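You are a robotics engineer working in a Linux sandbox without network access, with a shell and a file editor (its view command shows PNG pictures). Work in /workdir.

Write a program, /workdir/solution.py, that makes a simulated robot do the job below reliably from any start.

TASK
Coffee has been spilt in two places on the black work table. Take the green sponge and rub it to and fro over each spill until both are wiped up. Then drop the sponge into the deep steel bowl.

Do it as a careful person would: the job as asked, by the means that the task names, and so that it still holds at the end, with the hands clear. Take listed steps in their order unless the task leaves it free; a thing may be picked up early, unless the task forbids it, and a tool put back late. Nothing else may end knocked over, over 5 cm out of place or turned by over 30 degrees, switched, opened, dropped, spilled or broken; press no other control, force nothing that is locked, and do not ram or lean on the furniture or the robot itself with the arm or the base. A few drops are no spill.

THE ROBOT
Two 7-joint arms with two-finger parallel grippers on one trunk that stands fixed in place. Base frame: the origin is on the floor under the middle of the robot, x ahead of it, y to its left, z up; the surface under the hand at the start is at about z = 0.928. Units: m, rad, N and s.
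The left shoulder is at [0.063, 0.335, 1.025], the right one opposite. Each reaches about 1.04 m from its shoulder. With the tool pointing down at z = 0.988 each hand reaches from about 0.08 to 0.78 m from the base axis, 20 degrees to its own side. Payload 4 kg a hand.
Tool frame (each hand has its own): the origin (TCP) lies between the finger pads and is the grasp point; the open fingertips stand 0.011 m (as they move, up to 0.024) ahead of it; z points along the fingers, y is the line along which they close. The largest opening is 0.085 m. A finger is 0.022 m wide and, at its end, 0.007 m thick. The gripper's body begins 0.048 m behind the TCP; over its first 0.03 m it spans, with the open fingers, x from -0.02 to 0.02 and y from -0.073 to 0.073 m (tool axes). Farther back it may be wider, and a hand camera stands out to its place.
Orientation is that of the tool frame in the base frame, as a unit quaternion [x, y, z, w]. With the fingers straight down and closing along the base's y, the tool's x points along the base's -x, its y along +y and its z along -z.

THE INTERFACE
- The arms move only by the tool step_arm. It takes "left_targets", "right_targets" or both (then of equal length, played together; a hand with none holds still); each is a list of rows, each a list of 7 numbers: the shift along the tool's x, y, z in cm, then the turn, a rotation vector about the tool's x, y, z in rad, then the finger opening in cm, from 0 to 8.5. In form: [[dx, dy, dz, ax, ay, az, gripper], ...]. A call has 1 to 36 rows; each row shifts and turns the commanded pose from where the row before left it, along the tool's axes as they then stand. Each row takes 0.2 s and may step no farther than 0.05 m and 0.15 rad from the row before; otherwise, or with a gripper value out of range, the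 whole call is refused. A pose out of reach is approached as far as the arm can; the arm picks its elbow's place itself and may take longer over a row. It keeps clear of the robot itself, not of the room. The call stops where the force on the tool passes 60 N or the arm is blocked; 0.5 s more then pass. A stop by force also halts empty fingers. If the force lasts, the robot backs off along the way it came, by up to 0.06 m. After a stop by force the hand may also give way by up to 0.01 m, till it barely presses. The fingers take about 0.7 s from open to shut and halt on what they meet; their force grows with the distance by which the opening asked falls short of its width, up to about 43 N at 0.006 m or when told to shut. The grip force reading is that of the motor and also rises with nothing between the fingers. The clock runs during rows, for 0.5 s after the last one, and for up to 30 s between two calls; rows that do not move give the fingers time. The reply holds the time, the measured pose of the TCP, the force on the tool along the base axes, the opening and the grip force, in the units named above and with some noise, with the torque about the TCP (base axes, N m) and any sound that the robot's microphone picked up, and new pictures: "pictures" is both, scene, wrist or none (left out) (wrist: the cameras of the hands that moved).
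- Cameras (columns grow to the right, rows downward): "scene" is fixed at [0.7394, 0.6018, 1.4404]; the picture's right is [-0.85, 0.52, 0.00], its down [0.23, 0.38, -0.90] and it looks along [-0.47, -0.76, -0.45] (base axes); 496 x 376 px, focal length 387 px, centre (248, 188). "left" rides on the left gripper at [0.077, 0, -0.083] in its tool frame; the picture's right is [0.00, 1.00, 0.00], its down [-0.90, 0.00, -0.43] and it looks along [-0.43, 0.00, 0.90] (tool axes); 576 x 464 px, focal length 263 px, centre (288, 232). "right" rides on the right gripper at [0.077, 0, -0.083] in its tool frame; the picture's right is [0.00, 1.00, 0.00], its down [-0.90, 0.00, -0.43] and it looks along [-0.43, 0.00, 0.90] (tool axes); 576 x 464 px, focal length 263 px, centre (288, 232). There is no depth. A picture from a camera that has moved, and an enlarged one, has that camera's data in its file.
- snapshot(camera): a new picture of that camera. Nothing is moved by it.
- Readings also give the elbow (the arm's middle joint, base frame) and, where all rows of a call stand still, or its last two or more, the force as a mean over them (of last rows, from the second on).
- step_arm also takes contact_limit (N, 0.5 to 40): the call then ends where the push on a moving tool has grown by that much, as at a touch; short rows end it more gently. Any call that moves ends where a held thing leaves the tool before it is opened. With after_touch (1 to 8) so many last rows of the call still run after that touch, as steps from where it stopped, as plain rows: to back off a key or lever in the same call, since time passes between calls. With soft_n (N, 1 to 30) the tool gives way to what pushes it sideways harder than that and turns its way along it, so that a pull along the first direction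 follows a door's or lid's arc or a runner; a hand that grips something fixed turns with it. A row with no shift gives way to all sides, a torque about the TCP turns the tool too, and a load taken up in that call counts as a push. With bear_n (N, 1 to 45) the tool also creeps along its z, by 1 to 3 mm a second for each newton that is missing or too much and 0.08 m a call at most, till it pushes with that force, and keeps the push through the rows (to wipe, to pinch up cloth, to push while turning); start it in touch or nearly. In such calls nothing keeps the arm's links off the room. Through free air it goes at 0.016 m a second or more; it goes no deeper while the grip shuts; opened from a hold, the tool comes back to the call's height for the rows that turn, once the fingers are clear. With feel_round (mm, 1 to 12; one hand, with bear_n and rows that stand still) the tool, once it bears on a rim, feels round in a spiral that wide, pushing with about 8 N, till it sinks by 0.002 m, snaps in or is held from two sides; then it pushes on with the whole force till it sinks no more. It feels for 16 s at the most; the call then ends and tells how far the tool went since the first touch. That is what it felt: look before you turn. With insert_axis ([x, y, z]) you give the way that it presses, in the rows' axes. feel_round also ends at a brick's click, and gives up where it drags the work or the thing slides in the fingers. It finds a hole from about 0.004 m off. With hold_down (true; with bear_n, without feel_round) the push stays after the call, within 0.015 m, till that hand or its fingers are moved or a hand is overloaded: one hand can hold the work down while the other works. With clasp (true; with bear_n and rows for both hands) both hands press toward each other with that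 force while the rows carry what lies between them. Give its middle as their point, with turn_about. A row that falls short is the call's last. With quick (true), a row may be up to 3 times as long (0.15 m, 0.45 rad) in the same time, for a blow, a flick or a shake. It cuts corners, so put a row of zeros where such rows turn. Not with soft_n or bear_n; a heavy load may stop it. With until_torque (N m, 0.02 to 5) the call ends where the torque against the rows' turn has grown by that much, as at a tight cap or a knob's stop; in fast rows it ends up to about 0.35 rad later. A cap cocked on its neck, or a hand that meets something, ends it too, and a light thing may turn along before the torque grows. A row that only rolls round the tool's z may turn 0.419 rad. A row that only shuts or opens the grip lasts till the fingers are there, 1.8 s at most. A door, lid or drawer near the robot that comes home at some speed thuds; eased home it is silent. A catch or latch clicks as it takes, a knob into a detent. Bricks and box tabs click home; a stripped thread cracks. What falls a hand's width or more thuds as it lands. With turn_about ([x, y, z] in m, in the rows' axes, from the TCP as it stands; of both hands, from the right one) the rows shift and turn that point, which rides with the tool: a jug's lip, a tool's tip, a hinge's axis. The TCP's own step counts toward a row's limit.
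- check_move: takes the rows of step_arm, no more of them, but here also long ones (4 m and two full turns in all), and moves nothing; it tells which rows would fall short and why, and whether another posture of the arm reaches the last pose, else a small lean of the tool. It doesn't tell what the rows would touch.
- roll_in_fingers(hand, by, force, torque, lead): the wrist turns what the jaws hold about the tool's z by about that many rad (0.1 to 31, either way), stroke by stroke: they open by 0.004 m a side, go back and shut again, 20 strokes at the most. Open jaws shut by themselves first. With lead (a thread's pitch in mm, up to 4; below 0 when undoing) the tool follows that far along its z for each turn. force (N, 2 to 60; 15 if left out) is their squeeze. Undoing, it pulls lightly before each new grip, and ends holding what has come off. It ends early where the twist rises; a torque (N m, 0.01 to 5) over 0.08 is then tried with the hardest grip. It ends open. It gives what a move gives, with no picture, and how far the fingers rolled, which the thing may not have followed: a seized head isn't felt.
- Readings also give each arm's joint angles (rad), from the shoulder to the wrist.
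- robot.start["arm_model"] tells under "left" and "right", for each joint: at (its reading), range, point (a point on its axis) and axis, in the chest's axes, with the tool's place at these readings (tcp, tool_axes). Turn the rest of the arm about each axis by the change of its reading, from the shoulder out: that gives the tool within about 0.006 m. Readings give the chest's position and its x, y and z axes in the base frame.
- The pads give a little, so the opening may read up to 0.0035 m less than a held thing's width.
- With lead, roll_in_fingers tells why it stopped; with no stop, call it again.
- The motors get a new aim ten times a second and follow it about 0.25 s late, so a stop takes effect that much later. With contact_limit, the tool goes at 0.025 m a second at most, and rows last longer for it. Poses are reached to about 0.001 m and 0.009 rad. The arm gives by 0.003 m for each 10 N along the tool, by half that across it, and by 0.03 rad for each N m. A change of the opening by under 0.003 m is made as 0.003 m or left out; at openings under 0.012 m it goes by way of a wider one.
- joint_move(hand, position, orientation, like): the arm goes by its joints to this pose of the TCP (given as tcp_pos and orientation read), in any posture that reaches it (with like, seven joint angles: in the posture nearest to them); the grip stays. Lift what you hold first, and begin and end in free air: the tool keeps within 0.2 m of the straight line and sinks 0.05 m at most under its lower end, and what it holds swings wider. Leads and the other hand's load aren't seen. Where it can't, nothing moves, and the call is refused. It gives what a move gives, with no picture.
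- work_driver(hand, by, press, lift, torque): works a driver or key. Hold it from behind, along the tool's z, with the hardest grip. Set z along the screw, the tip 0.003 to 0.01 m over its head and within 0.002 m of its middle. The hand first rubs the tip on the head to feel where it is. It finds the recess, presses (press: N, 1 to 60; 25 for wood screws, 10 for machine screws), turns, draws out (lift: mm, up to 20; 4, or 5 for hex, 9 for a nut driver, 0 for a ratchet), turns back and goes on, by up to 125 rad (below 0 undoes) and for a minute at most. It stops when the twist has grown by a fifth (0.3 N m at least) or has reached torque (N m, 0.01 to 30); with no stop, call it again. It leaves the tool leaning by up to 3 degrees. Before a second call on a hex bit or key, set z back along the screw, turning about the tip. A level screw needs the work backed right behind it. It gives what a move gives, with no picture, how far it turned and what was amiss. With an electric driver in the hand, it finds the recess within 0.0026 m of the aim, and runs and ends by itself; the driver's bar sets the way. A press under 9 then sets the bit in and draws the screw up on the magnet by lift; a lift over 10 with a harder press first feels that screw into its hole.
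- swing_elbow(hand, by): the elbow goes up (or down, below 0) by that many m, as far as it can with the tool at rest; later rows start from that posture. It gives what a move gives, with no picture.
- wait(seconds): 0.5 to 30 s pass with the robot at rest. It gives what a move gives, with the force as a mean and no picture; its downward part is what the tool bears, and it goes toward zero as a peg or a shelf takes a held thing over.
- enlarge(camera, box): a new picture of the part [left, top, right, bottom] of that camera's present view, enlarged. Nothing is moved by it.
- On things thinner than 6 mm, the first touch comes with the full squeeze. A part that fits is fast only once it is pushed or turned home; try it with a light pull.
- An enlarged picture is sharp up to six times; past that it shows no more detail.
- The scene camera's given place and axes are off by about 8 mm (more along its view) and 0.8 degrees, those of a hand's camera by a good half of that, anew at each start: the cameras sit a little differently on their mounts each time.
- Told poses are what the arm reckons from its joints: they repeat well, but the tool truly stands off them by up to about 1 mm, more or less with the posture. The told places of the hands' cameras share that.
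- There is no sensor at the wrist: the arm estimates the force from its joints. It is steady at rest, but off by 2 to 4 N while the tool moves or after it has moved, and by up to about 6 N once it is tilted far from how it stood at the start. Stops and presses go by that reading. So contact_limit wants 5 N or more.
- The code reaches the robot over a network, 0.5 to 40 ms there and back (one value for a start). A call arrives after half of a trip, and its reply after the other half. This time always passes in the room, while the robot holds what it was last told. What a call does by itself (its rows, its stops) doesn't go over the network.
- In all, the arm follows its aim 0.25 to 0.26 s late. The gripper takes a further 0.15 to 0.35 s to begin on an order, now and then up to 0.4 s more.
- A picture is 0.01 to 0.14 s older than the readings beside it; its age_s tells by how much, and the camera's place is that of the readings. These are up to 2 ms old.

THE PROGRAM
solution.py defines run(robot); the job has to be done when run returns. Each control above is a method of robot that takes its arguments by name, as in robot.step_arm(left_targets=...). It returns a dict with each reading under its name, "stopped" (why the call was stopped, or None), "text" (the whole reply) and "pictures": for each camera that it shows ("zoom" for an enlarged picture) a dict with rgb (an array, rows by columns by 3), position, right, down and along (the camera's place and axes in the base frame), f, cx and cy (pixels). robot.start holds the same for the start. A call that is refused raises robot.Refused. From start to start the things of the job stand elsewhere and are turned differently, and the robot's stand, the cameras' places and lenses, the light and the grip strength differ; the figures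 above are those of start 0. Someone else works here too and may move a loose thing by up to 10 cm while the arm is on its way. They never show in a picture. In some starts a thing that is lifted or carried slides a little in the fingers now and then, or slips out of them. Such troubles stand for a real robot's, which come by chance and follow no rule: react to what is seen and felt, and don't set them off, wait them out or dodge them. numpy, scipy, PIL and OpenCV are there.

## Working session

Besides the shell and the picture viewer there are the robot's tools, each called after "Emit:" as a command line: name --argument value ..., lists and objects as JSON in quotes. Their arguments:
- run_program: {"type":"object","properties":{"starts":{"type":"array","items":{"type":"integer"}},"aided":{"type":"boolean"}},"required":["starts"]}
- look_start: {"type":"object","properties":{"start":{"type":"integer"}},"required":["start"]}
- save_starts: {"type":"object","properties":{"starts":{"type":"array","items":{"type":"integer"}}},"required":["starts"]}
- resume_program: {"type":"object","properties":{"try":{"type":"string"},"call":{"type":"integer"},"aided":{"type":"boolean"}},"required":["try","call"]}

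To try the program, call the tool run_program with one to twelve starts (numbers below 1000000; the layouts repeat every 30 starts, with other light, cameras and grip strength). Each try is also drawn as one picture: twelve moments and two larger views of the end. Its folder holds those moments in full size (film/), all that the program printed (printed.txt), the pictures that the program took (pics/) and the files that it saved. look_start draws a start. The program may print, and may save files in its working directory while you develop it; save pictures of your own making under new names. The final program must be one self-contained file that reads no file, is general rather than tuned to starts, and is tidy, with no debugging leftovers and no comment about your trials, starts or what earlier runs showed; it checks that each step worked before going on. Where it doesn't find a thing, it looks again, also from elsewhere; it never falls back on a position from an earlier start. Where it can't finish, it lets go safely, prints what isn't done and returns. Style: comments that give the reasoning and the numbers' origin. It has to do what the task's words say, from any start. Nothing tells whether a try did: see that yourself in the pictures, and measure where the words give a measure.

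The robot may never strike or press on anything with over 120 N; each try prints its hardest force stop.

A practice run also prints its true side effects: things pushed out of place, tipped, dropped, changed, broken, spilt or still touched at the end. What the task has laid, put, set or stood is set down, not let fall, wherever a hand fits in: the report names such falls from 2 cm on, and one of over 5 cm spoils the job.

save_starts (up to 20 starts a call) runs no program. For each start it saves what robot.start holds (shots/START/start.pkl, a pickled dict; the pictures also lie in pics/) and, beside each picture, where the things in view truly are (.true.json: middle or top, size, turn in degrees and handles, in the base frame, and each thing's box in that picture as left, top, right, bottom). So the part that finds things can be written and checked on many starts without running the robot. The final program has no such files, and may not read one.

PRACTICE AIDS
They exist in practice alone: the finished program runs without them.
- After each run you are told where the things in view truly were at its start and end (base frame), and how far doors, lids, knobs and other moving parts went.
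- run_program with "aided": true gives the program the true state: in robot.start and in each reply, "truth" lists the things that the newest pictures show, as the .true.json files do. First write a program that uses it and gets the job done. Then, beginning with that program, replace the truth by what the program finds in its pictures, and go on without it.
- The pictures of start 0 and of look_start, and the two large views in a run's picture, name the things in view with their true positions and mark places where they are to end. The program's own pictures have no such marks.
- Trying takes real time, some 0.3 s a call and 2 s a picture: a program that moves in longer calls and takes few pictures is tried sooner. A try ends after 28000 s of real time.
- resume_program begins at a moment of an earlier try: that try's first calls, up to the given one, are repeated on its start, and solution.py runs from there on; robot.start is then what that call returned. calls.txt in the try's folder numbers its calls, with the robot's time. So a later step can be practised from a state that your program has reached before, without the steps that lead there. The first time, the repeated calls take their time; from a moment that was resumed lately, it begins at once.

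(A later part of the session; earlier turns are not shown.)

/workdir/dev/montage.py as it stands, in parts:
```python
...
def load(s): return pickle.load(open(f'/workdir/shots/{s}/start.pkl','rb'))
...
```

View /workdir/dev/o.png

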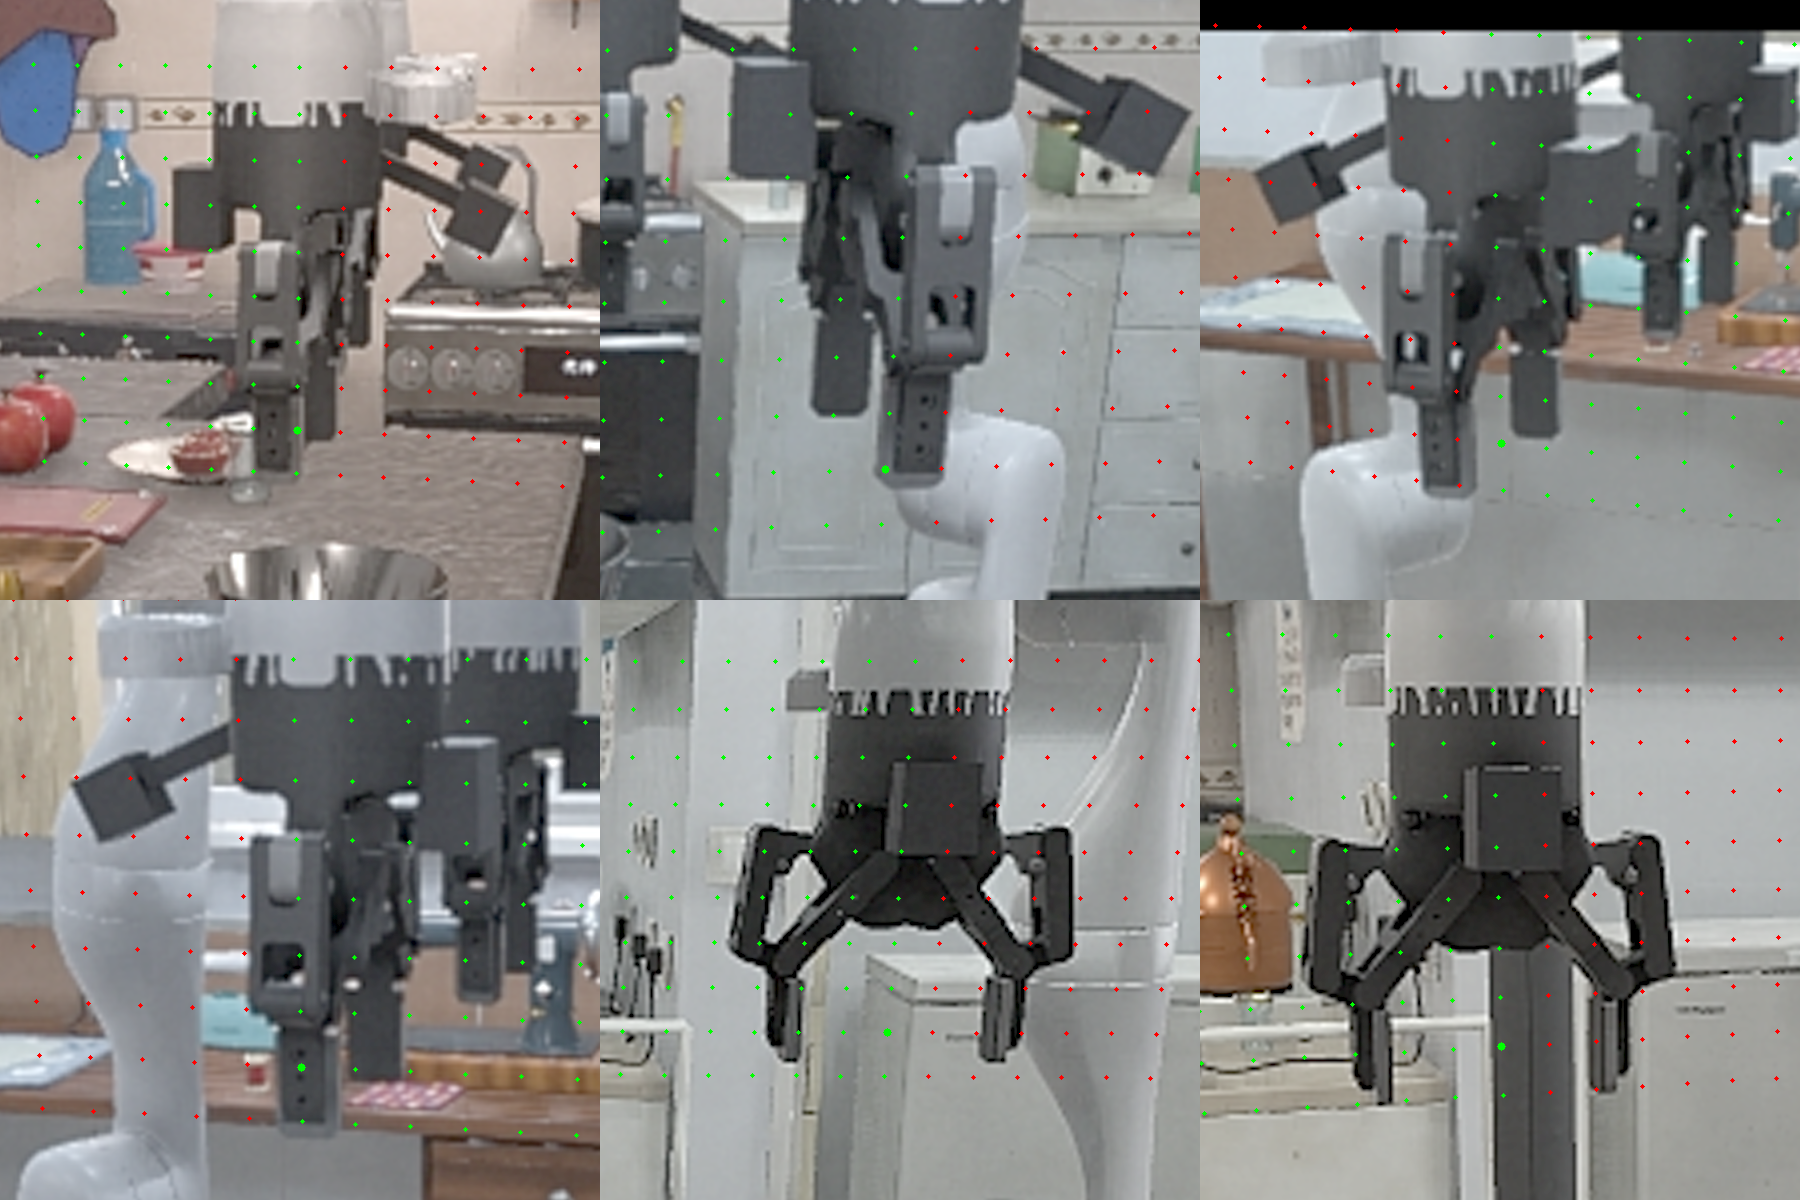

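```bash
cd /workdir && cat > dev/base.py <<'E'
import numpy as np, cv2, pickle
from scipy.spatial.transform import Rotation as Ro
DOWN=np.diag([-1.,1,-1])
def yawR(a): return Ro.from_rotvec([0,0,a]).as_matrix()@DOWN
class X:
    def __init__(s,robot):
        s.r=robot; s.last=robot.start; s.n=0; s.grip={'left':8.5,'right':8.5}
    def pose(s,h): return np.array(s.last[h+'_tcp_pos']),Ro.from_quat(s.last[h+'_orientation']).as_matrix()
    def show(s,h,tag=''):
        l=s.last
        print(tag,'t',l['clock'],h,l[h+'_tcp_pos'],np.round(Ro.from_matrix(s.pose(h)[1]@DOWN).as_rotvec(),3),'F',l[h+'_ft_force'],'T',l[h+'_wrist_torque'],'w',l[h+'_grip_width'],l[h+'_grasp_force'],'q',l[h+'_joint angles'],'stop',l['stopped'])
        ex=[t for t in l['text'].split('\n') if not t.startswith(('left_','right_','clock','chest'))]
        if ex: print('     ',ex)
    def keep(s,tag):
        for c,p in s.last.get('pictures',{}).items():
            s.n+=1; pickle.dump((p,{k:v for k,v in s.last.items() if k!='pictures'}),open(f'p{s.n:03d}_{tag}_{c}.pkl','wb'))
        for t in s.last.get('truth',[]) or []:
            if 'sponge' in str(t): print('     truth',t)
    def path(s,h,pts,grip=None,step=.04,tag='',**kw):
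        p,R=s.pose(h); rows=[]
        if grip is not None: s.grip[h]=grip
        for q,turn in pts:
            q=np.array(q,float); turn=np.array(turn if np.ndim(turn) else [0,0,turn],float)
            n=max(1,int(np.ceil(np.linalg.norm(q-p)/step)),int(np.ceil(np.linalg.norm(turn)/.145)))
            d=(q-p)/n
            for i in range(n):
                rows.append([*(100*R.T@d),*(R.T@turn/n),s.grip[h]]); R=Ro.from_rotvec(turn/n).as_matrix()@R
            p=q
        pics=kw.pop('pictures','none')
        for i in range(0,len(rows),36):
            s.last=s.r.step_arm(**{h+'_targets':[[float(v) for v in r] for r in rows[i:i+36]]},pictures=pics if i+36>=len(rows) else 'none',**kw)
            if s.last['stopped']: break
        s.show(h,tag); s.keep(tag)
        return s.last
    def snap(s,c,tag):
        s.last=s.r.snapshot(camera=c); s.keep(tag)
E
cat > dev/e1.py <<'E'
def run(robot):
    x=X(robot); h='left'
    print(robot.start.get('truth'))
    c=np.array([.62,.15])
    x.path(h,[([.48,.15,1.2],np.radians(280))],tag='turn',pictures='both')
    x.path(h,[([*c,1.12],0)],tag='above',pictures='both')
    x.path(h,[([*c,1.02],0)],tag='near',pictures='both')
    x.path(h,[([*c,.958],0)],step=.02,tag='down',pictures='both')
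    for g in(6.,5.5,5.0,4.6):
        x.path(h,[(x.pose(h)[0],0)],grip=g,tag=f'grip{g}',pictures='wrist')
    x.path(h,[([*c,1.08],0)],tag='lift',pictures='both')
    s=np.array([.46,.165])
    x.path(h,[([*s,1.08],0)],tag='overspill',pictures='both')
    x.path(h,[([*s,.975],0)],tag='low')
    for z in (.965,.96,.958,.956,.954,.952):
        x.path(h,[([*s,z],0)],tag=f'z{z}',contact_limit=15)
        x.last=robot.wait(seconds=.5); x.show(h,'  wait')
    z=x.pose(h)[0][2]
    x.path(h,[([s[0],s[1]+.03,z],0),([s[0],s[1]-.03,z],0),([s[0],s[1],z],0)],step=.015,bear_n=8,tag='rub',pictures='both')
    x.path(h,[([*s,1.05],0),([s[0],s[1]-.08,1.1],0)],tag='look',pictures='both')
E
cat dev/base.py dev/e1.py > solution.py
```

```text
(no output)
```

Emit:
run_program --starts '[0]' --aided true

```text
start 0: the program ran to its end; ended at 35 s after 25 calls; force stops 0; side effects: table sponge is still touched; table sponge was laid on the spill, not wiped over it; picture: runs/002_start0/film.png
truly, at the start (base frame, m): green sponge middle [0.62, 0.15, 0.943]; deep steel bowl middle [0.411, -0.284, 0.978], turned -51.0 degrees; brass pestle middle [0.625, -0.165, 0.998], turned -90.0 degrees; cream jug middle [0.672, 0.021, 0.978], turned 110.0 degrees; brass mortar middle [0.69, -0.26, 0.964], turned -90.0 degrees
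truly, at the end (base frame, m): green sponge middle [0.461, 0.086, 1.082]; deep steel bowl middle [0.411, -0.284, 0.978], turned -51.0 degrees; cream jug middle [0.672, 0.021, 0.978], turned 110.0 degrees; brass pestle middle [0.625, -0.165, 0.998], turned -90.0 degrees; front noodle roll middle [0.754, 0.25, 1.016], turned to 0.0 degrees (shut 0.0, open 360.0); back noodle roll middle [0.783, 0.25, 1.016], turned to 0.0 degrees (shut 0.0, open 360.0); dried lime middle [0.746, -0.137, 0.942], turned -90.0 degrees; dried lime middle [0.789, -0.135, 0.942], turned -90.0 degrees; brass mortar middle [0.69, -0.26, 0.964], turned -90.0 degrees
truly, parts that move: front noodle roll turns from 0 (shut) to 360 (open) degrees: 0 at the start, 0 to 0 on the way, 0 at the end; back noodle roll turns from 0 (shut) to 360 (open) degrees: 0 at the start, 0 to 0 on the way, 0 at the end; churn dasher turns from 0 (shut) to 360 (open) degrees: 0 at the start, 0 to 0 on the way, 0 at the end
 'green sponge', 'centre': [0.46, 0.164, 0.943], 'corners': [[0.497, 0.127, 0.944], [0.482, 0.212, 0.944], [0.424, 0.202, 0.944], [0.439, 0.117, 0.944]], 'top_z': 0.958}
  wait t 27.3 left [0.4601, 0.165, 0.9571] [-0.002 -0.002 -1.395] F [-0.2, 0.2, 5.9] T [-0.08, -0.01, -0.03] w 0.0462 5.8 q [0.909, 0.44, 0.752, 1.707, -0.332, 1.126, -1.808] stop None
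z0.954 t 28.1 left [0.4603, 0.165, 0.9551] [-0.002 -0.002 -1.395] F [-0.3, 1.0, 8.4] T [-0.25, 0.04, 0.01] w 0.0462 6.8 q [0.908, 0.443, 0.75, 1.709, -0.335, 1.121, -1.805] stop None
      ["left joints allow a turn about the tool's z of: [6.283, -2.094]"]
     truth {'name': 'green sponge', 'centre': [0.46, 0.164, 0.942], 'corners': [[0.497, 0.127, 0.944], [0.482, 0.212, 0.944], [0.424, 0.202, 0.944], [0.439, 0.117, 0.944]], 'top_z': 0.958}
  wait t 29.1 left [0.4602, 0.165, 0.955] [-0.002 -0.002 -1.395] F [-0.4, 1.1, 8.2] T [-0.26, 0.03, 0.01] w 0.0462 7.0 q [0.908, 0.442, 0.75, 1.71, -0.335, 1.119, -1.805] stop None
z0.952 t 30.4 left [0.4601, 0.1651, 0.9531] [-0.002 -0.011 -1.392] F [1.1, 0.1, 9.4] T [-0.1, 0.17, 0.04] w 0.0474 7.6 q [0.906, 0.442, 0.749, 1.719, -0.339, 1.108, -1.801] stop None
      ["left joints allow a turn about the tool's z of: [6.283, -2.094]"]
     truth {'name': 'green sponge', 'centre': [0.46, 0.164, 0.942], 'corners': [[0.497, 0.127, 0.944], [0.482, 0.212, 0.944], [0.424, 0.202, 0.944], [0.439, 0.117, 0.944]], 'top_z': 0.958}
  wait t 31.5 left [0.4601, 0.1651, 0.9531] [-0.002 -0.011 -1.392] F [1.1, 0.2, 9.4] T [-0.1, 0.17, 0.04] w 0.0474 7.2 q [0.906, 0.442, 0.749, 1.719, -0.339, 1.108, -1.801] stop None
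rub t 33.6 left [0.4594, 0.1621, 0.9508] [ 0.    -0.007 -1.398] F [0.5, -3.3, 6.7] T [-0.19, -0.13, -0.06] w 0.0474 5.4 q [0.906, 0.443, 0.737, 1.719, -0.333, 1.101, -1.808] stop None
      ["left joints allow a turn about the tool's z of: [6.283, -2.094]"]
     truth {'name': 'green sponge', 'centre': [0.46, 0.16, 0.942], 'corners': [[0.495, 0.121, 0.931], [0.482, 0.206, 0.955], [0.424, 0.198, 0.943], [0.439, 0.112, 0.931]], 'top_z': 0.96}
look t 35.4 left [0.4602, 0.087, 1.0971] [ 0.002  0.002 -1.397] F [0.5, 0.4, -0.5] T [-0.23, 0.11, 0.03] w 0.0466 4.5 q [0.991, 0.421, 0.735, 1.246, -0.276, 1.576, -2.049] stop None
      ["left joints allow a turn about the tool's z of: [5.585, -1.571]"]
     truth {'name': 'green sponge', 'centre': [0.461, 0.086, 1.082], 'corners': [[0.497, 0.048, 1.07], [0.483, 0.133, 1.081], [0.425, 0.124, 1.081], [0.439, 0.038, 1.07]], 'top_z': 1.098}
```

View /workdir/runs/002_start0/film.png

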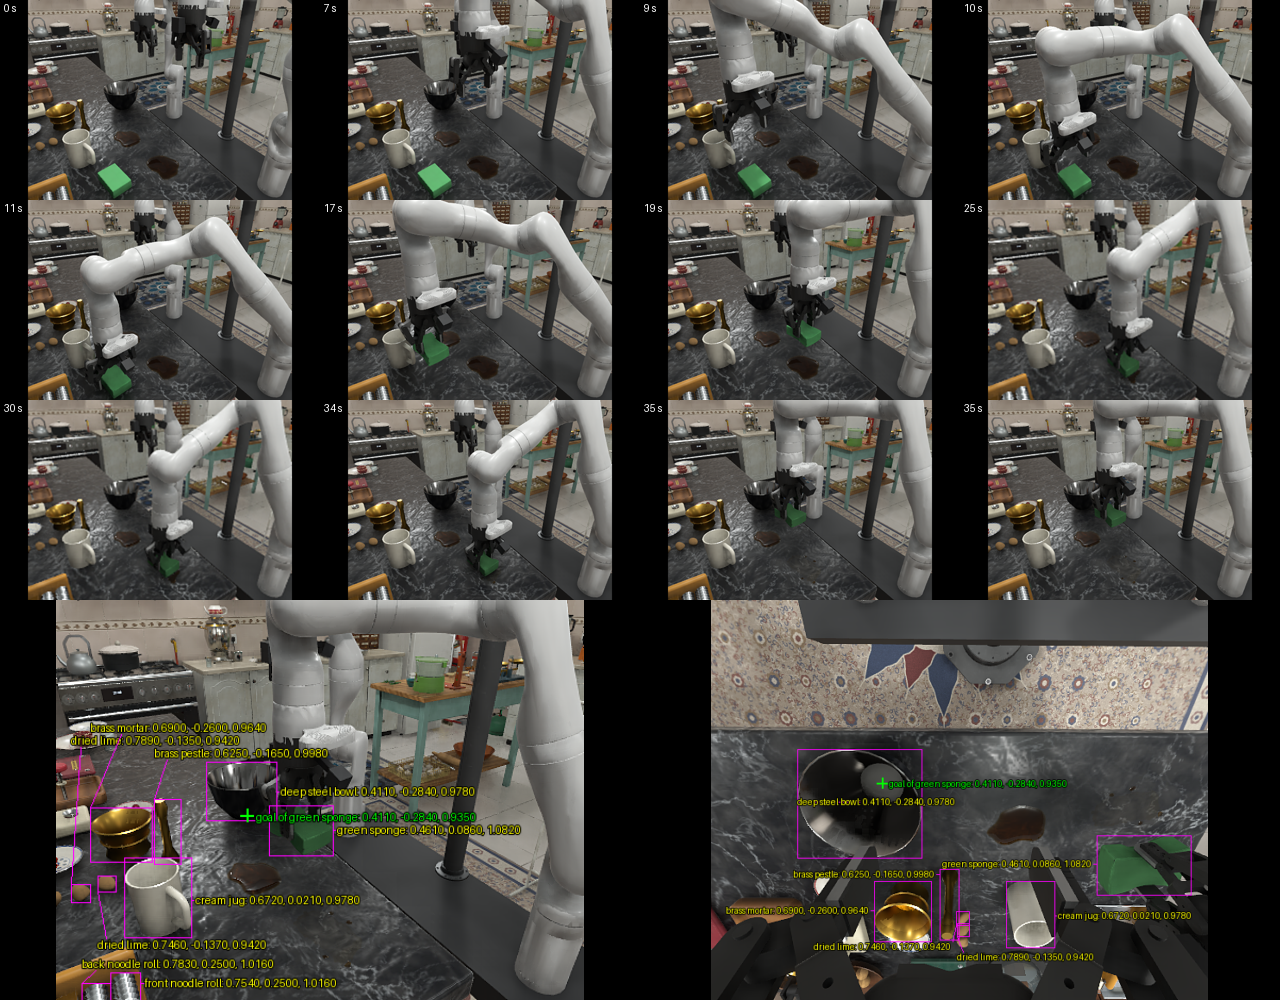

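```bash
cd /workdir && ls runs/002_start0 runs/002_start0/pics | head -80; grep -v "joints allow" runs/002_start0/printed.txt | cut -c1-230 | sed -n 2,30p
```

```text
runs/002_start0:
calls.txt
film
film.png
p001_turn_scene.pkl
p002_turn_left.pkl
p003_above_scene.pkl
p004_above_left.pkl
p005_near_scene.pkl
p006_near_left.pkl
p007_down_scene.pkl
p008_down_left.pkl
p009_grip6.0_left.pkl
p010_grip5.5_left.pkl
p011_grip5.0_left.pkl
p012_grip4.6_left.pkl
p013_lift_scene.pkl
p014_lift_left.pkl
p015_overspill_scene.pkl
p016_overspill_left.pkl
p017_rub_scene.pkl
p018_rub_left.pkl
p019_look_scene.pkl
p020_look_left.pkl
pics
printed.txt
solution.py

runs/002_start0/pics:
000_left.json
000_left.png
000_right.json
000_right.png
000_scene.json
000_scene.png
001_left.json
001_left.png
001_scene.json
001_scene.png
002_left.json
002_left.png
002_scene.json
002_scene.png
003_left.json
003_left.png
003_scene.json
003_scene.png
004_left.json
004_left.png
004_scene.json
004_scene.png
005_left.json
005_left.png
006_left.json
006_left.png
007_left.json
007_left.png
008_left.json
008_left.png
009_left.json
009_left.png
009_scene.json
009_scene.png
010_left.json
010_left.png
010_scene.json
010_scene.png
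026_left.json
026_left.png
026_scene.json
026_scene.png
027_left.json
027_left.png
027_scene.json
027_scene.png
turn t 7.3 left [0.4796, 0.15, 1.2017] [-0.002  0.002 -1.391] F [-0.7, 0.4, 0.4] T [-0.03, 0.02, 0.1] w 0.0851 0.1 q [0.792, 0.424, 0.771, 0.895, -0.312, 1.92, -1.929] stop None
     truth {'name': 'green sponge', 'centre': [0.62, 0.15, 0.943], 'corners': [[0.656, 0.112, 0.944], [0.641, 0.198, 0.944], [0.584, 0.188, 0.944], [0.599, 0.102, 0.944]], 'top_z': 0.958}
above t 8.9 left [0.62, 0.1512, 1.1205] [-0.004  0.004 -1.392] F [0.2, 0.6, 1.5] T [-0.04, 0.01, -0.08] w 0.0851 0.0 q [0.469, 0.789, 0.686, 0.49, -0.504, 1.948, -1.894] stop None
     truth {'name': 'green sponge', 'centre': [0.62, 0.15, 0.943], 'corners': [[0.656, 0.112, 0.944], [0.641, 0.198, 0.944], [0.584, 0.188, 0.944], [0.599, 0.102, 0.944]], 'top_z': 0.958}
near t 10.0 left [0.6206, 0.1489, 1.0202] [-0.002  0.    -1.395] F [0.6, 0.2, 0.6] T [0.0, 0.23, -0.11] w 0.0851 0.0 q [0.6, 0.768, 0.726, 0.918, -0.482, 1.599, -1.791] stop None
     truth {'name': 'green sponge', 'centre': [0.62, 0.15, 0.943], 'corners': [[0.656, 0.112, 0.944], [0.641, 0.198, 0.944], [0.584, 0.188, 0.944], [0.599, 0.102, 0.944]], 'top_z': 0.958}
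down t 11.4 left [0.6201, 0.1494, 0.9579] [-0.004  0.    -1.395] F [-0.5, 1.0, 0.0] T [-0.14, 0.05, 0.06] w 0.0851 0.1 q [0.625, 0.796, 0.709, 1.075, -0.49, 1.428, -1.754] stop None
     truth {'name': 'green sponge', 'centre': [0.62, 0.15, 0.943], 'corners': [[0.656, 0.112, 0.944], [0.641, 0.198, 0.944], [0.584, 0.188, 0.944], [0.599, 0.102, 0.944]], 'top_z': 0.958}
grip6.0 t 12.7 left [0.6208, 0.1504, 0.9578] [-0.002  0.002 -1.395] F [-0.1, 0.5, 0.3] T [-0.08, 0.05, -0.01] w 0.0603 0.1 q [0.623, 0.798, 0.709, 1.075, -0.49, 1.428, -1.752] stop None
     truth {'name': 'green sponge', 'centre': [0.621, 0.15, 0.943], 'corners': [[0.657, 0.112, 0.944], [0.642, 0.198, 0.944], [0.585, 0.188, 0.944], [0.6, 0.102, 0.944]], 'top_z': 0.958}
grip5.5 t 13.8 left [0.6206, 0.1503, 0.9586] [-0.004  0.    -1.395] F [0.3, 1.0, 1.9] T [-0.28, 0.12, -0.03] w 0.0536 3.5 q [0.621, 0.796, 0.709, 1.073, -0.49, 1.429, -1.752] stop None
     truth {'name': 'green sponge', 'centre': [0.621, 0.15, 0.943], 'corners': [[0.657, 0.112, 0.944], [0.642, 0.198, 0.944], [0.585, 0.188, 0.944], [0.6, 0.102, 0.944]], 'top_z': 0.958}
grip5.0 t 15.0 left [0.6206, 0.1503, 0.9588] [-0.002  0.    -1.395] F [0.4, 1.3, 2.5] T [-0.18, 0.18, -0.05] w 0.0488 4.6 q [0.623, 0.796, 0.709, 1.073, -0.49, 1.429, -1.752] stop None
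     truth {'name': 'green sponge', 'centre': [0.621, 0.15, 0.943], 'corners': [[0.657, 0.112, 0.944], [0.642, 0.198, 0.944], [0.585, 0.188, 0.944], [0.6, 0.102, 0.944]], 'top_z': 0.958}
grip4.6 t 16.1 left [0.6207, 0.1502, 0.9596] [-0.002  0.    -1.395] F [0.3, 1.1, 2.8] T [-0.14, 0.18, -0.06] w 0.0462 5.7 q [0.623, 0.796, 0.709, 1.073, -0.49, 1.429, -1.752] stop None
     truth {'name': 'green sponge', 'centre': [0.621, 0.15, 0.943], 'corners': [[0.657, 0.113, 0.944], [0.642, 0.198, 0.944], [0.585, 0.187, 0.944], [0.6, 0.102, 0.944]], 'top_z': 0.958}
lift t 17.4 left [0.6189, 0.1498, 1.0788] [-0.002  0.002 -1.395] F [0.1, 0.5, 0.6] T [-0.28, -0.05, 0.01] w 0.0459 5.0 q [0.546, 0.754, 0.705, 0.726, -0.471, 1.772, -1.84] stop None
     truth {'name': 'green sponge', 'centre': [0.619, 0.149, 1.06], 'corners': [[0.655, 0.112, 1.061], [0.641, 0.197, 1.047], [0.583, 0.187, 1.061], [0.598, 0.102, 1.061]], 'top_z': 1.076}
overspill t 19.0 left [0.4606, 0.1651, 1.0794] [ 0.    -0.002 -1.395] F [0.4, 0.2, -0.4] T [-0.1, 0.07, -0.08] w 0.0459 4.4 q [0.944, 0.344, 0.81, 1.424, -0.25, 1.478, -1.887] stop None
     truth {'name': 'green sponge', 'centre': [0.461, 0.165, 1.06], 'corners': [[0.497, 0.127, 1.062], [0.483, 0.212, 1.047], [0.425, 0.202, 1.061], [0.44, 0.117, 1.061]], 'top_z': 1.076}
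low t 20.1 left [0.4597, 0.1655, 0.9747] [-0.002  0.002 -1.395] F [-0.1, 0.2, 0.2] T [-0.1, -0.02, -0.18] w 0.0459 4.3 q [0.918, 0.422, 0.763, 1.67, -0.314, 1.18, -1.824] stop None
     truth {'name': 'green sponge', 'centre': [0.46, 0.165, 0.956], 'corners': [[0.496, 0.127, 0.957], [0.481, 0.212, 0.957], [0.424, 0.202, 0.957], [0.439, 0.117, 0.957]], 'top_z': 0.971}
z0.965 t 21.0 left [0.4596, 0.1652, 0.965] [-0.002  0.002 -1.395] F [0.8, 0.0, 0.9] T [-0.06, 0.17, 0.06] w 0.0459 4.6 q [0.915, 0.433, 0.757, 1.689, -0.323, 1.152, -1.815] stop None
     truth {'name': 'green sponge', 'centre': [0.46, 0.165, 0.946], 'corners': [[0.496, 0.127, 0.947], [0.481, 0.212, 0.947], [0.424, 0.202, 0.947], [0.439, 0.117, 0.947]], 'top_z': 0.962}
  wait t 22.1 left [0.4598, 0.1649, 0.9655] [-0.002  0.    -1.395] F [0.8, 0.1, 0.9] T [-0.06, 0.18, 0.06] w 0.0459 4.7 q [0.915, 0.431, 0.757, 1.689, -0.323, 1.152, -1.815] stop None
z0.96 t 22.8 left [0.4604, 0.1647, 0.9603] [-0.002  0.    -1.395] F [-0.4, 0.8, 3.2] T [-0.12, -0.02, -0.03] w 0.0459 5.2 q [0.911, 0.438, 0.754, 1.696, -0.328, 1.138, -1.812] stop None
     truth {'name': 'green sponge', 'centre': [0.46, 0.164, 0.943], 'corners': [[0.497, 0.127, 0.944], [0.481, 0.212, 0.944], [0.424, 0.202, 0.944], [0.439, 0.117, 0.944]], 'top_z': 0.958}
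  wait t 23.8 left [0.4602, 0.1646, 0.96] [-0.002  0.    -1.395] F [-0.3, 0.8, 3.1] T [-0.12, -0.03, -0.02] w 0.0459 5.4 q [0.911, 0.438, 0.754, 1.698, -0.328, 1.138, -1.812] stop None
z0.958 t 24.6 left [0.4603, 0.1648, 0.9591] [-0.002  0.    -1.395] F [-0.3, 1.6, 3.8] T [-0.28, 0.05, -0.11] w 0.0462 5.2 q [0.911, 0.44, 0.754, 1.7, -0.33, 1.134, -1.81] stop None
```

```bash
cd /workdir && cat > dev/mp.py <<'E'
import sys,pickle,glob,cv2,numpy as np,os
# montage of pkl pictures: mp.py out ncols files...
out=sys.argv[1]; n=int(sys.argv[2]); ims=[]
for f in sys.argv[3:]:
    if f.endswith('.pkl'):
        d=pickle.load(open(f,'rb')); p=d[0] if isinstance(d,tuple) else d
        im=p['rgb'][:,:,::-1].copy()
    else: im=cv2.imread(f)
    c=np.zeros((464,576,3),'u1'); k=min(576/im.shape[1],464/im.shape[0]); im=cv2.resize(im,None,fx=k,fy=k) if k!=1 else im
    c[:im.shape[0],:im.shape[1]]=im[:464,:576]
    cv2.putText(c,os.path.basename(f)[:-4],(5,18),0,.6,(0,255,255),1); ims.append(c)
while len(ims)%n: ims.append(np.zeros_like(ims[0]))
cv2.imwrite(out,np.vstack([np.hstack(ims[i:i+n]) for i in range(0,len(ims),n)]))
E
cd runs/002_start0; python3 ../../dev/mp.py ../../dev/o.png 3 p002* p004* p006* p008* p012* p014* p016* p018* p020*
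```

```text
(no output)
```

View /workdir/dev/o.png

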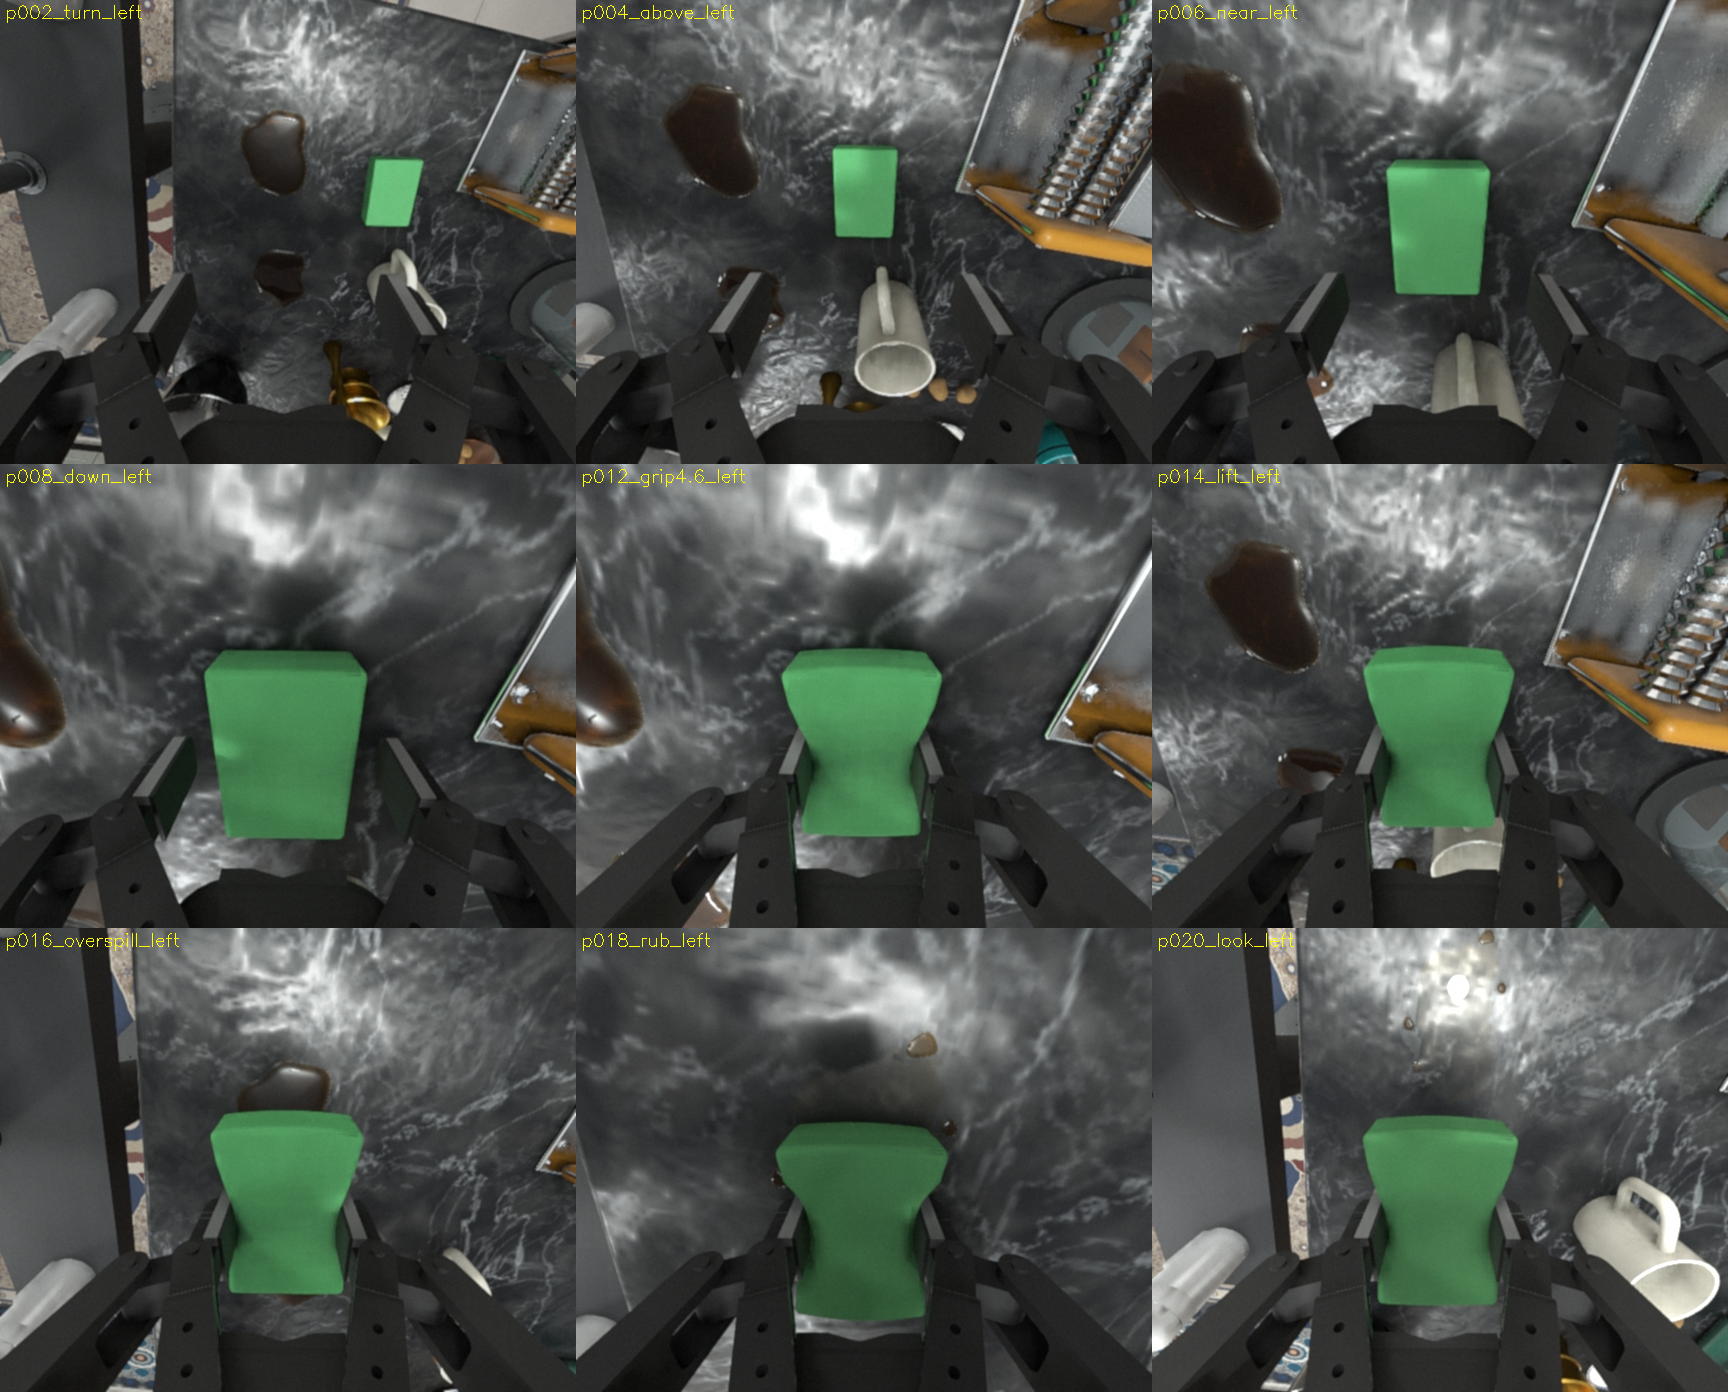

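```bash
cd /workdir && cat > dev/e2.py <<'E'
def run(robot):
    x=X(robot); h='left'
    c=np.array([.62,.15])
    x.path('right',[([.36,-.22,1.25],0)],tag='rpark',pictures='wrist')
    x.path(h,[([.48,.15,1.2],np.radians(280)),([*c,1.08],0),([*c,.957],0)],tag='down')
    x.path(h,[(x.pose(h)[0],0)],grip=4.0,tag=f'grip',pictures='wrist')
    x.path(h,[([*c,1.0],0)],tag='lift',pictures='wrist')
    def look(s,tag):
        p=x.pose(h)[0]
        x.path(h,[([p[0],p[1],1.0],0),([s[0]-.02,s[1]-.03,1.12],0)],tag=tag,pictures='wrist')
        x.last=robot.enlarge(camera='left',box=[168,0,408,190]); x.keep(tag+'z')
        x.path(h,[([.45,.28,1.1],0)],tag='away')
        x.snap('right',tag)
    for k,s in enumerate([np.array([.46,.165]),np.array([.5,-.035])]):
        for rep in range(2):
            a=s+[-.075,0]
            x.path(h,[([*a,1.0],0),([*a,.97],0)],tag='low')
            x.path(h,[([*a,.9555],0)],tag='press',contact_limit=12)
            z=.9555
            pts=[]
            if rep==0:
                pts=[([s[0]+.04,s[1],z],0),([s[0]-.05,s[1],z],0)]
            else:
                for dy in(.025,0,-.025):
                    pts+=[([s[0]-.05,s[1]+dy,z],0),([s[0]+.04,s[1]+dy,z],0),([s[0]-.05,s[1]+dy,z],0)]
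            x.path(h,pts,step=.02,tag=f'rub{k}{rep}',pictures='wrist')
            look(s,f'look{k}{rep}')
    x.path('right',[([.22,-.55,1.3],0)],tag='rpark',pictures='wrist')
    b=np.array([.411,-.284])
    x.path(h,[([.45,.05,1.12],np.radians(-160))],tag='turn')
    d=b-[.063,.335]; d/=np.linalg.norm(d)
    tilt=np.radians(20)*np.array([d[1],-d[0],0])
    print(robot.check_move(left_targets=[[50,0,0,0,0,0,4]]))
    x.path(h,[([*b,1.12],tilt)],tag='overbowl',pictures='both')
    x.path(h,[([*b,1.0],0)],tag='inbowl',pictures='both',contact_limit=6)
    x.path(h,[(x.pose(h)[0],0)],grip=6.8,tag=f'open',pictures='both')
    x.path(h,[([*b,1.12],0)],tag='up',pictures='both')
    x.path(h,[([.4,.1,1.2],-tilt)],tag='back',pictures='both')
    x.path('right',[([.4,-.25,1.25],0)],tag='rlook',pictures='wrist')
E
cat dev/base.py dev/e2.py > solution.py
```

```text
(no output)
```

Emit:
run_program --starts '[0]' --aided true

```text
start 0: the program crashed; ended at 21 s after 10 calls; force stops 0; side effects: table sponge is still touched; picture: runs/003_start0/film.png
truly, at the start (base frame, m): green sponge middle [0.62, 0.15, 0.943]; deep steel bowl middle [0.411, -0.284, 0.978], turned -51.0 degrees; brass pestle middle [0.625, -0.165, 0.998], turned -90.0 degrees; cream jug middle [0.672, 0.021, 0.978], turned 110.0 degrees; brass mortar middle [0.69, -0.26, 0.964], turned -90.0 degrees
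truly, at the end (base frame, m): green sponge middle [0.439, 0.133, 1.1]; deep steel bowl middle [0.411, -0.284, 0.978], turned -51.0 degrees; cream jug middle [0.672, 0.021, 0.978], turned 110.0 degrees; front noodle roll middle [0.754, 0.25, 1.016], turned to 0.0 degrees (shut 0.0, open 360.0); back noodle roll middle [0.783, 0.25, 1.016], turned to 0.0 degrees (shut 0.0, open 360.0); brass pestle middle [0.625, -0.165, 0.998], turned -90.0 degrees; brass mortar middle [0.69, -0.26, 0.964], turned -90.0 degrees; dried lime middle [0.746, -0.137, 0.942], turned -90.0 degrees
truly, parts that move: front noodle roll turns from 0 (shut) to 360 (open) degrees: 0 at the start, 0 to 0 on the way, 0 at the end; back noodle roll turns from 0 (shut) to 360 (open) degrees: 0 at the start, 0 to 0 on the way, 0 at the end; noodle roller crank turns from 0 (shut) to 360 (open) degrees: 0 at the start, 0 to 0 on the way, 0 at the end; churn dasher turns from 0 (shut) to 360 (open) degrees: 0 at the start, 0 to 0 on the way, 0 at the end
411, -2.094]"]
     truth {'name': 'green sponge', 'centre': [0.385, 0.163, 0.952], 'corners': [[0.422, 0.127, 0.939], [0.408, 0.209, 0.939], [0.349, 0.2, 0.953], [0.363, 0.116, 0.939]], 'top_z': 0.968}
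press t 16.1 left [0.3851, 0.1641, 0.9569] [ 0.    -0.004 -1.398] F [0.5, 0.3, 5.8] T [0.04, 0.03, 0.02] w 0.0407 7.7 q [1.101, 0.283, 0.801, 1.918, -0.237, 1.035, -1.943] stop None
      ["left joints allow a turn about the tool's z of: [5.411, -2.094]"]
     truth {'name': 'green sponge', 'centre': [0.385, 0.163, 0.943], 'corners': [[0.422, 0.126, 0.944], [0.407, 0.21, 0.944], [0.349, 0.2, 0.944], [0.363, 0.116, 0.944]], 'top_z': 0.958}
rub00 t 18.9 left [0.412, 0.1658, 0.9557] [ 0.    -0.011 -1.392] F [3.1, 0.3, 4.1] T [0.04, -0.1, 0.05] w 0.0414 6.4 q [1.045, 0.342, 0.812, 1.855, -0.288, 1.056, -1.871] stop None
      ["left joints allow a turn about the tool's z of: [6.283, -2.094]"]
     truth {'name': 'green sponge', 'centre': [0.414, 0.165, 0.943], 'corners': [[0.45, 0.128, 0.93], [0.435, 0.212, 0.93], [0.378, 0.202, 0.943], [0.392, 0.117, 0.944]], 'top_z': 0.958}
look00 t 20.6 left [0.4393, 0.1339, 1.1184] [-0.002 -0.002 -1.392] F [0.7, 0.7, 0.3] T [0.12, 0.21, -0.09] w 0.0414 6.0 q [1.033, 0.318, 0.817, 1.33, -0.232, 1.59, -1.993] stop None
      ["left joints allow a turn about the tool's z of: [5.236, -1.571]"]
     truth {'name': 'green sponge', 'centre': [0.44, 0.133, 1.1], 'corners': [[0.476, 0.096, 1.102], [0.461, 0.18, 1.101], [0.403, 0.17, 1.101], [0.418, 0.086, 1.102]], 'top_z': 1.117}
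     truth {'name': 'green sponge', 'centre': [0.44, 0.133, 1.1], 'corners': [[0.476, 0.096, 1.102], [0.461, 0.18, 1.101], [0.403, 0.17, 1.101], [0.418, 0.086, 1.101]], 'top_z': 1.116}
Traceback (most recent call last):
  File "solution.py", line 63, in run
    look(s,f'look{k}{rep}')
    ~~~~^^^^^^^^^^^^^^^^^^^
  File "solution.py", line 48, in look
    x.path(h,[([.45,.28,1.1],0)],tag='away')
    ~~~~~~^^^^^^^^^^^^^^^^^^^^^^^^^^^^^^^^^^
  File "solution.py", line 20, in path
    p,R=s.pose(h); rows=[]
        ~~~~~~^^^
  File "solution.py", line 8, in pose
    def pose(s,h): return np.array(s.last[h+'_tcp_pos']),Ro.from_quat(s.last[h+'_orientation']).as_matrix()
                                   ~~~~~~^^^^^^^^^^^^^^
KeyError: 'left_tcp_pos'
```

```bash
cd /workdir && sed -i "s/s.last=s.r.snapshot(camera=c)/s.last={**s.last,'truth':None,**s.r.snapshot(camera=c)}/" dev/base.py && sed -i "s/x.last=robot.enlarge(camera='left',box=\[168,0,408,190\])/x.last={**x.last,**robot.enlarge(camera='left',box=[168,0,408,190])}/" dev/e2.py && cat dev/base.py dev/e2.py > solution.py
```

```text
(no output)
```

Emit:
run_program --starts '[0]'

```text
start 0: the program ran to its end; ended at 88 s after 42 calls; force stops 0; side effects: none; picture: runs/004_start0/film.png
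truly, at the start (base frame, m): green sponge middle [0.62, 0.15, 0.943]; deep steel bowl middle [0.411, -0.284, 0.978], turned -51.0 degrees; brass pestle middle [0.625, -0.165, 0.998], turned -90.0 degrees; cream jug middle [0.672, 0.021, 0.978], turned 110.0 degrees; brass mortar middle [0.69, -0.26, 0.964], turned -90.0 degrees
truly, at the end (base frame, m): green sponge middle [0.415, -0.289, 0.961]; deep steel bowl middle [0.411, -0.284, 0.978], turned -51.0 degrees; brass pestle middle [0.625, -0.165, 0.998], turned -90.0 degrees; cream jug middle [0.672, 0.021, 0.978], turned 110.0 degrees; brass mortar middle [0.69, -0.26, 0.964], turned -90.0 degrees; sour cherry middle [0.643, -0.399, 0.942], turned -90.0 degrees; sour cherry middle [0.643, -0.422, 0.942], turned -90.0 degrees; front noodle roll middle [0.754, 0.25, 1.016], turned to 0.0 degrees (shut 0.0, open 360.0); sour cherry middle [0.666, -0.399, 0.942], turned -90.0 degrees; saucer middle [0.655, -0.41, 0.937], turned -90.0 degrees; sour cherry middle [0.666, -0.422, 0.942], turned -90.0 degrees
truly, parts that move: front noodle roll turns from 0 (shut) to 360 (open) degrees: 0 at the start, 0 to 0 on the way, 0 at the end; back noodle roll turns from 0 (shut) to 360 (open) degrees: 0 at the start, 0 to 0 on the way, 0 at the end; noodle roller crank turns from 0 (shut) to 360 (open) degrees: 0 at the start, 0 to 0 on the way, 0 at the end; churn dasher turns from 0 (shut) to 360 (open) degrees: 0 at the start, 0 to 0 on the way, 0 at the end; cherry stoner plunger slides from 0 (shut) to 22 (open) mm: -0 at the start, -0 to -0 on the way, -0 at the end
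0.02] w 0.0851 0.1 q [0.976, -0.244, 0.812, 1.244, 0.201, 2.049, 3.056] stop None
      ['right hand out of reach, approached as far as the arm can: row 6 (row 6: joint 6, 7 at its end (1 is at the shoulder); short by 0.037 m and 0.0 rad)', "right joints allow a turn about the tool's z of: [6.283, 0.0]"]
turn t 72.9 left [0.4498, 0.0517, 1.1196] [-2.000e-03  1.000e-02  2.099e+00] F [-0.5, 0.6, -0.4] T [-0.25, -0.04, -0.15] w 0.0403 5.7 q [0.74, 0.401, 0.216, 1.121, -0.093, 1.627, 0.496] stop None
      ["left joints allow a turn about the tool's z of: [2.793, -4.189]"]
{'stopped': None, 'text': 'left hand would fall short: row 1 (row 1: joint 6 at its end (1 is at the shoulder); short by 0.357 m and 0.0 rad; no clear posture reaches the last pose from here)', 'left hand would fall short': 'row 1 (row 1: joint 6 at its end (1 is at the shoulder); short by 0.357 m and 0.0 rad; no clear posture reaches the last pose from here)', 'pictures': {}}
overbowl t 75.5 left [0.4099, -0.2853, 1.1182] [-0.361  0.226  2.067] F [0.8, 0.1, 0.6] T [-0.06, 0.08, 0.09] w 0.0403 6.2 q [1.093, 0.791, 0.178, 0.497, -0.159, 1.508, 0.04] stop None
      ["left joints allow a turn about the tool's z of: [3.142, -3.142]"]
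inbowl t 80.8 left [0.4108, -0.283, 1.0007] [-0.361  0.226  2.067] F [0.6, -0.6, 0.3] T [0.11, 0.16, -0.03] w 0.0403 6.2 q [1.11, 0.75, 0.155, 0.955, -0.145, 1.093, 0.077] stop None
      ["left joints allow a turn about the tool's z of: [3.316, -3.491]"]
open t 82.1 left [0.4108, -0.283, 1.001] [-0.361  0.226  2.067] F [0.6, -0.7, 0.6] T [0.1, 0.15, -0.03] w 0.0684 0.0 q [1.11, 0.75, 0.155, 0.953, -0.145, 1.093, 0.077] stop None
      ["left joints allow a turn about the tool's z of: [3.316, -3.491]"]
up t 83.3 left [0.4113, -0.2838, 1.1196] [-0.361  0.226  2.067] F [-0.2, 0.2, 0.6] T [-0.14, 0.0, 0.03] w 0.0684 0.0 q [1.082, 0.787, 0.152, 0.499, -0.138, 1.508, 0.038] stop None
      ["left joints allow a turn about the tool's z of: [3.142, -3.142]"]
back t 86.6 left [0.3985, 0.0981, 1.2011] [2.000e-03 1.000e-02 2.097e+00] F [0.1, 0.7, -0.4] T [-0.24, -0.02, -0.02] w 0.0684 0.0 q [0.731, 0.255, 0.209, 1.066, -0.063, 1.829, 0.501] stop None
      ["left joints allow a turn about the tool's z of: [2.618, -4.014]"]
rlook t 88.2 right [0.401, -0.2502, 1.2496] [-0.004 -0.006 -0.004] F [-2.0, -1.7, 1.2] T [0.15, -0.4, 0.03] w 0.0851 0.0 q [0.922, 0.159, 0.902, 1.077, -0.129, 1.957, 3.063] stop None
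      ["right joints allow a turn about the tool's z of: [6.283, 0.0]"]
```

```bash
cd /workdir/runs/004_start0; ls *.pkl | tr '\n' ' '; grep -E "^(rub|press|rpark)" printed.txt | cut -c1-150; python3 ../../dev/mp.py ../../dev/o.png 4 p*look00z* p*look01z* p*look10z* p*look11z* p*look00_right* p*look01_right* p*look10_right* p*look11_right* p*rub01* p*overbowl_left* p*inbowl_scene* p*rlook*
```

```text
p001_rpark_right.pkl p002_grip_left.pkl p003_lift_left.pkl p004_rub00_left.pkl p005_look00_left.pkl p006_look00z_zoom.pkl p007_look00_right.pkl p008_rub01_left.pkl p009_look01_left.pkl p010_look01z_zoom.pkl p011_look01_right.pkl p012_rub10_left.pkl p013_look10_left.pkl p014_look10z_zoom.pkl p015_look10_right.pkl p016_rub11_left.pkl p017_look11_left.pkl p018_look11z_zoom.pkl p019_look11_right.pkl p020_rpark_right.pkl p021_overbowl_scene.pkl p022_overbowl_left.pkl p023_inbowl_scene.pkl p024_inbowl_left.pkl p025_open_scene.pkl p026_open_left.pkl p027_up_scene.pkl p028_up_left.pkl p029_back_scene.pkl p030_back_left.pkl p031_rlook_right.pkl rpark t 1.0 right [0.3605, -0.2199, 1.2506] [0.004 0.    0.   ] F [-0.7, -0.2, 0.6] T [0.03, -0.14, 0.1] w 0.0851 0.1 q [0.417, 0.061, 0.082, 1.134, -
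press t 17.1 left [0.3861, 0.1653, 0.9569] [ 0.002  0.    -1.394] F [0.4, 1.5, 4.2] T [-0.14, 0.03, 0.08] w 0.0392 7.0 q [1.093, 0.283, 0.794, 1.915, 
rub00 t 19.8 left [0.4114, 0.1649, 0.9558] [ 0.004 -0.007 -1.392] F [3.2, 0.6, 4.1] T [-0.01, 0.04, 0.06] w 0.0403 6.7 q [1.042, 0.339, 0.796, 1.855, 
press t 25.9 left [0.3851, 0.1653, 0.9571] [ 0.002 -0.002 -1.394] F [-0.2, 0.3, 4.8] T [-0.14, 0.15, 0.03] w 0.0407 7.7 q [1.089, 0.279, 0.784, 1.918,
rub01 t 33.7 left [0.4118, 0.1401, 0.9557] [ 0.004 -0.009 -1.394] F [3.2, 0.8, 3.5] T [-0.14, -0.08, -0.08] w 0.0403 6.7 q [1.068, 0.361, 0.771, 1.82,
press t 41.4 left [0.4262, -0.0355, 0.9578] [-0.002 -0.002 -1.397] F [-0.3, -0.7, 3.9] T [0.17, -0.04, 0.07] w 0.0403 6.7 q [1.189, 0.625, 0.707, 1.4,
rub10 t 44.1 left [0.4518, -0.0345, 0.9555] [ 0.004 -0.009 -1.394] F [3.1, -0.6, 5.3] T [0.13, 0.08, -0.01] w 0.0403 7.0 q [1.14, 0.663, 0.71, 1.339, 
press t 52.6 left [0.4249, -0.0349, 0.9575] [ 0.002 -0.002 -1.394] F [-0.4, 0.9, 4.0] T [-0.15, -0.09, 0.05] w 0.0403 6.8 q [1.173, 0.614, 0.672, 1.40
rub11 t 60.4 left [0.4517, -0.0598, 0.9561] [ 0.002 -0.009 -1.394] F [2.1, 0.2, 4.4] T [-0.02, -0.17, -0.11] w 0.0403 6.9 q [1.131, 0.695, 0.667, 1.26
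rpark t 67.6 right [0.2899, -0.3848, 1.2728] [ 0.    -0.01  -0.002] F [-0.3, 0.8, 2.4] T [-0.16, -0.13, -0.02] w 0.0851 0.1 q [0.976, -0.244, 0.812, 1
```

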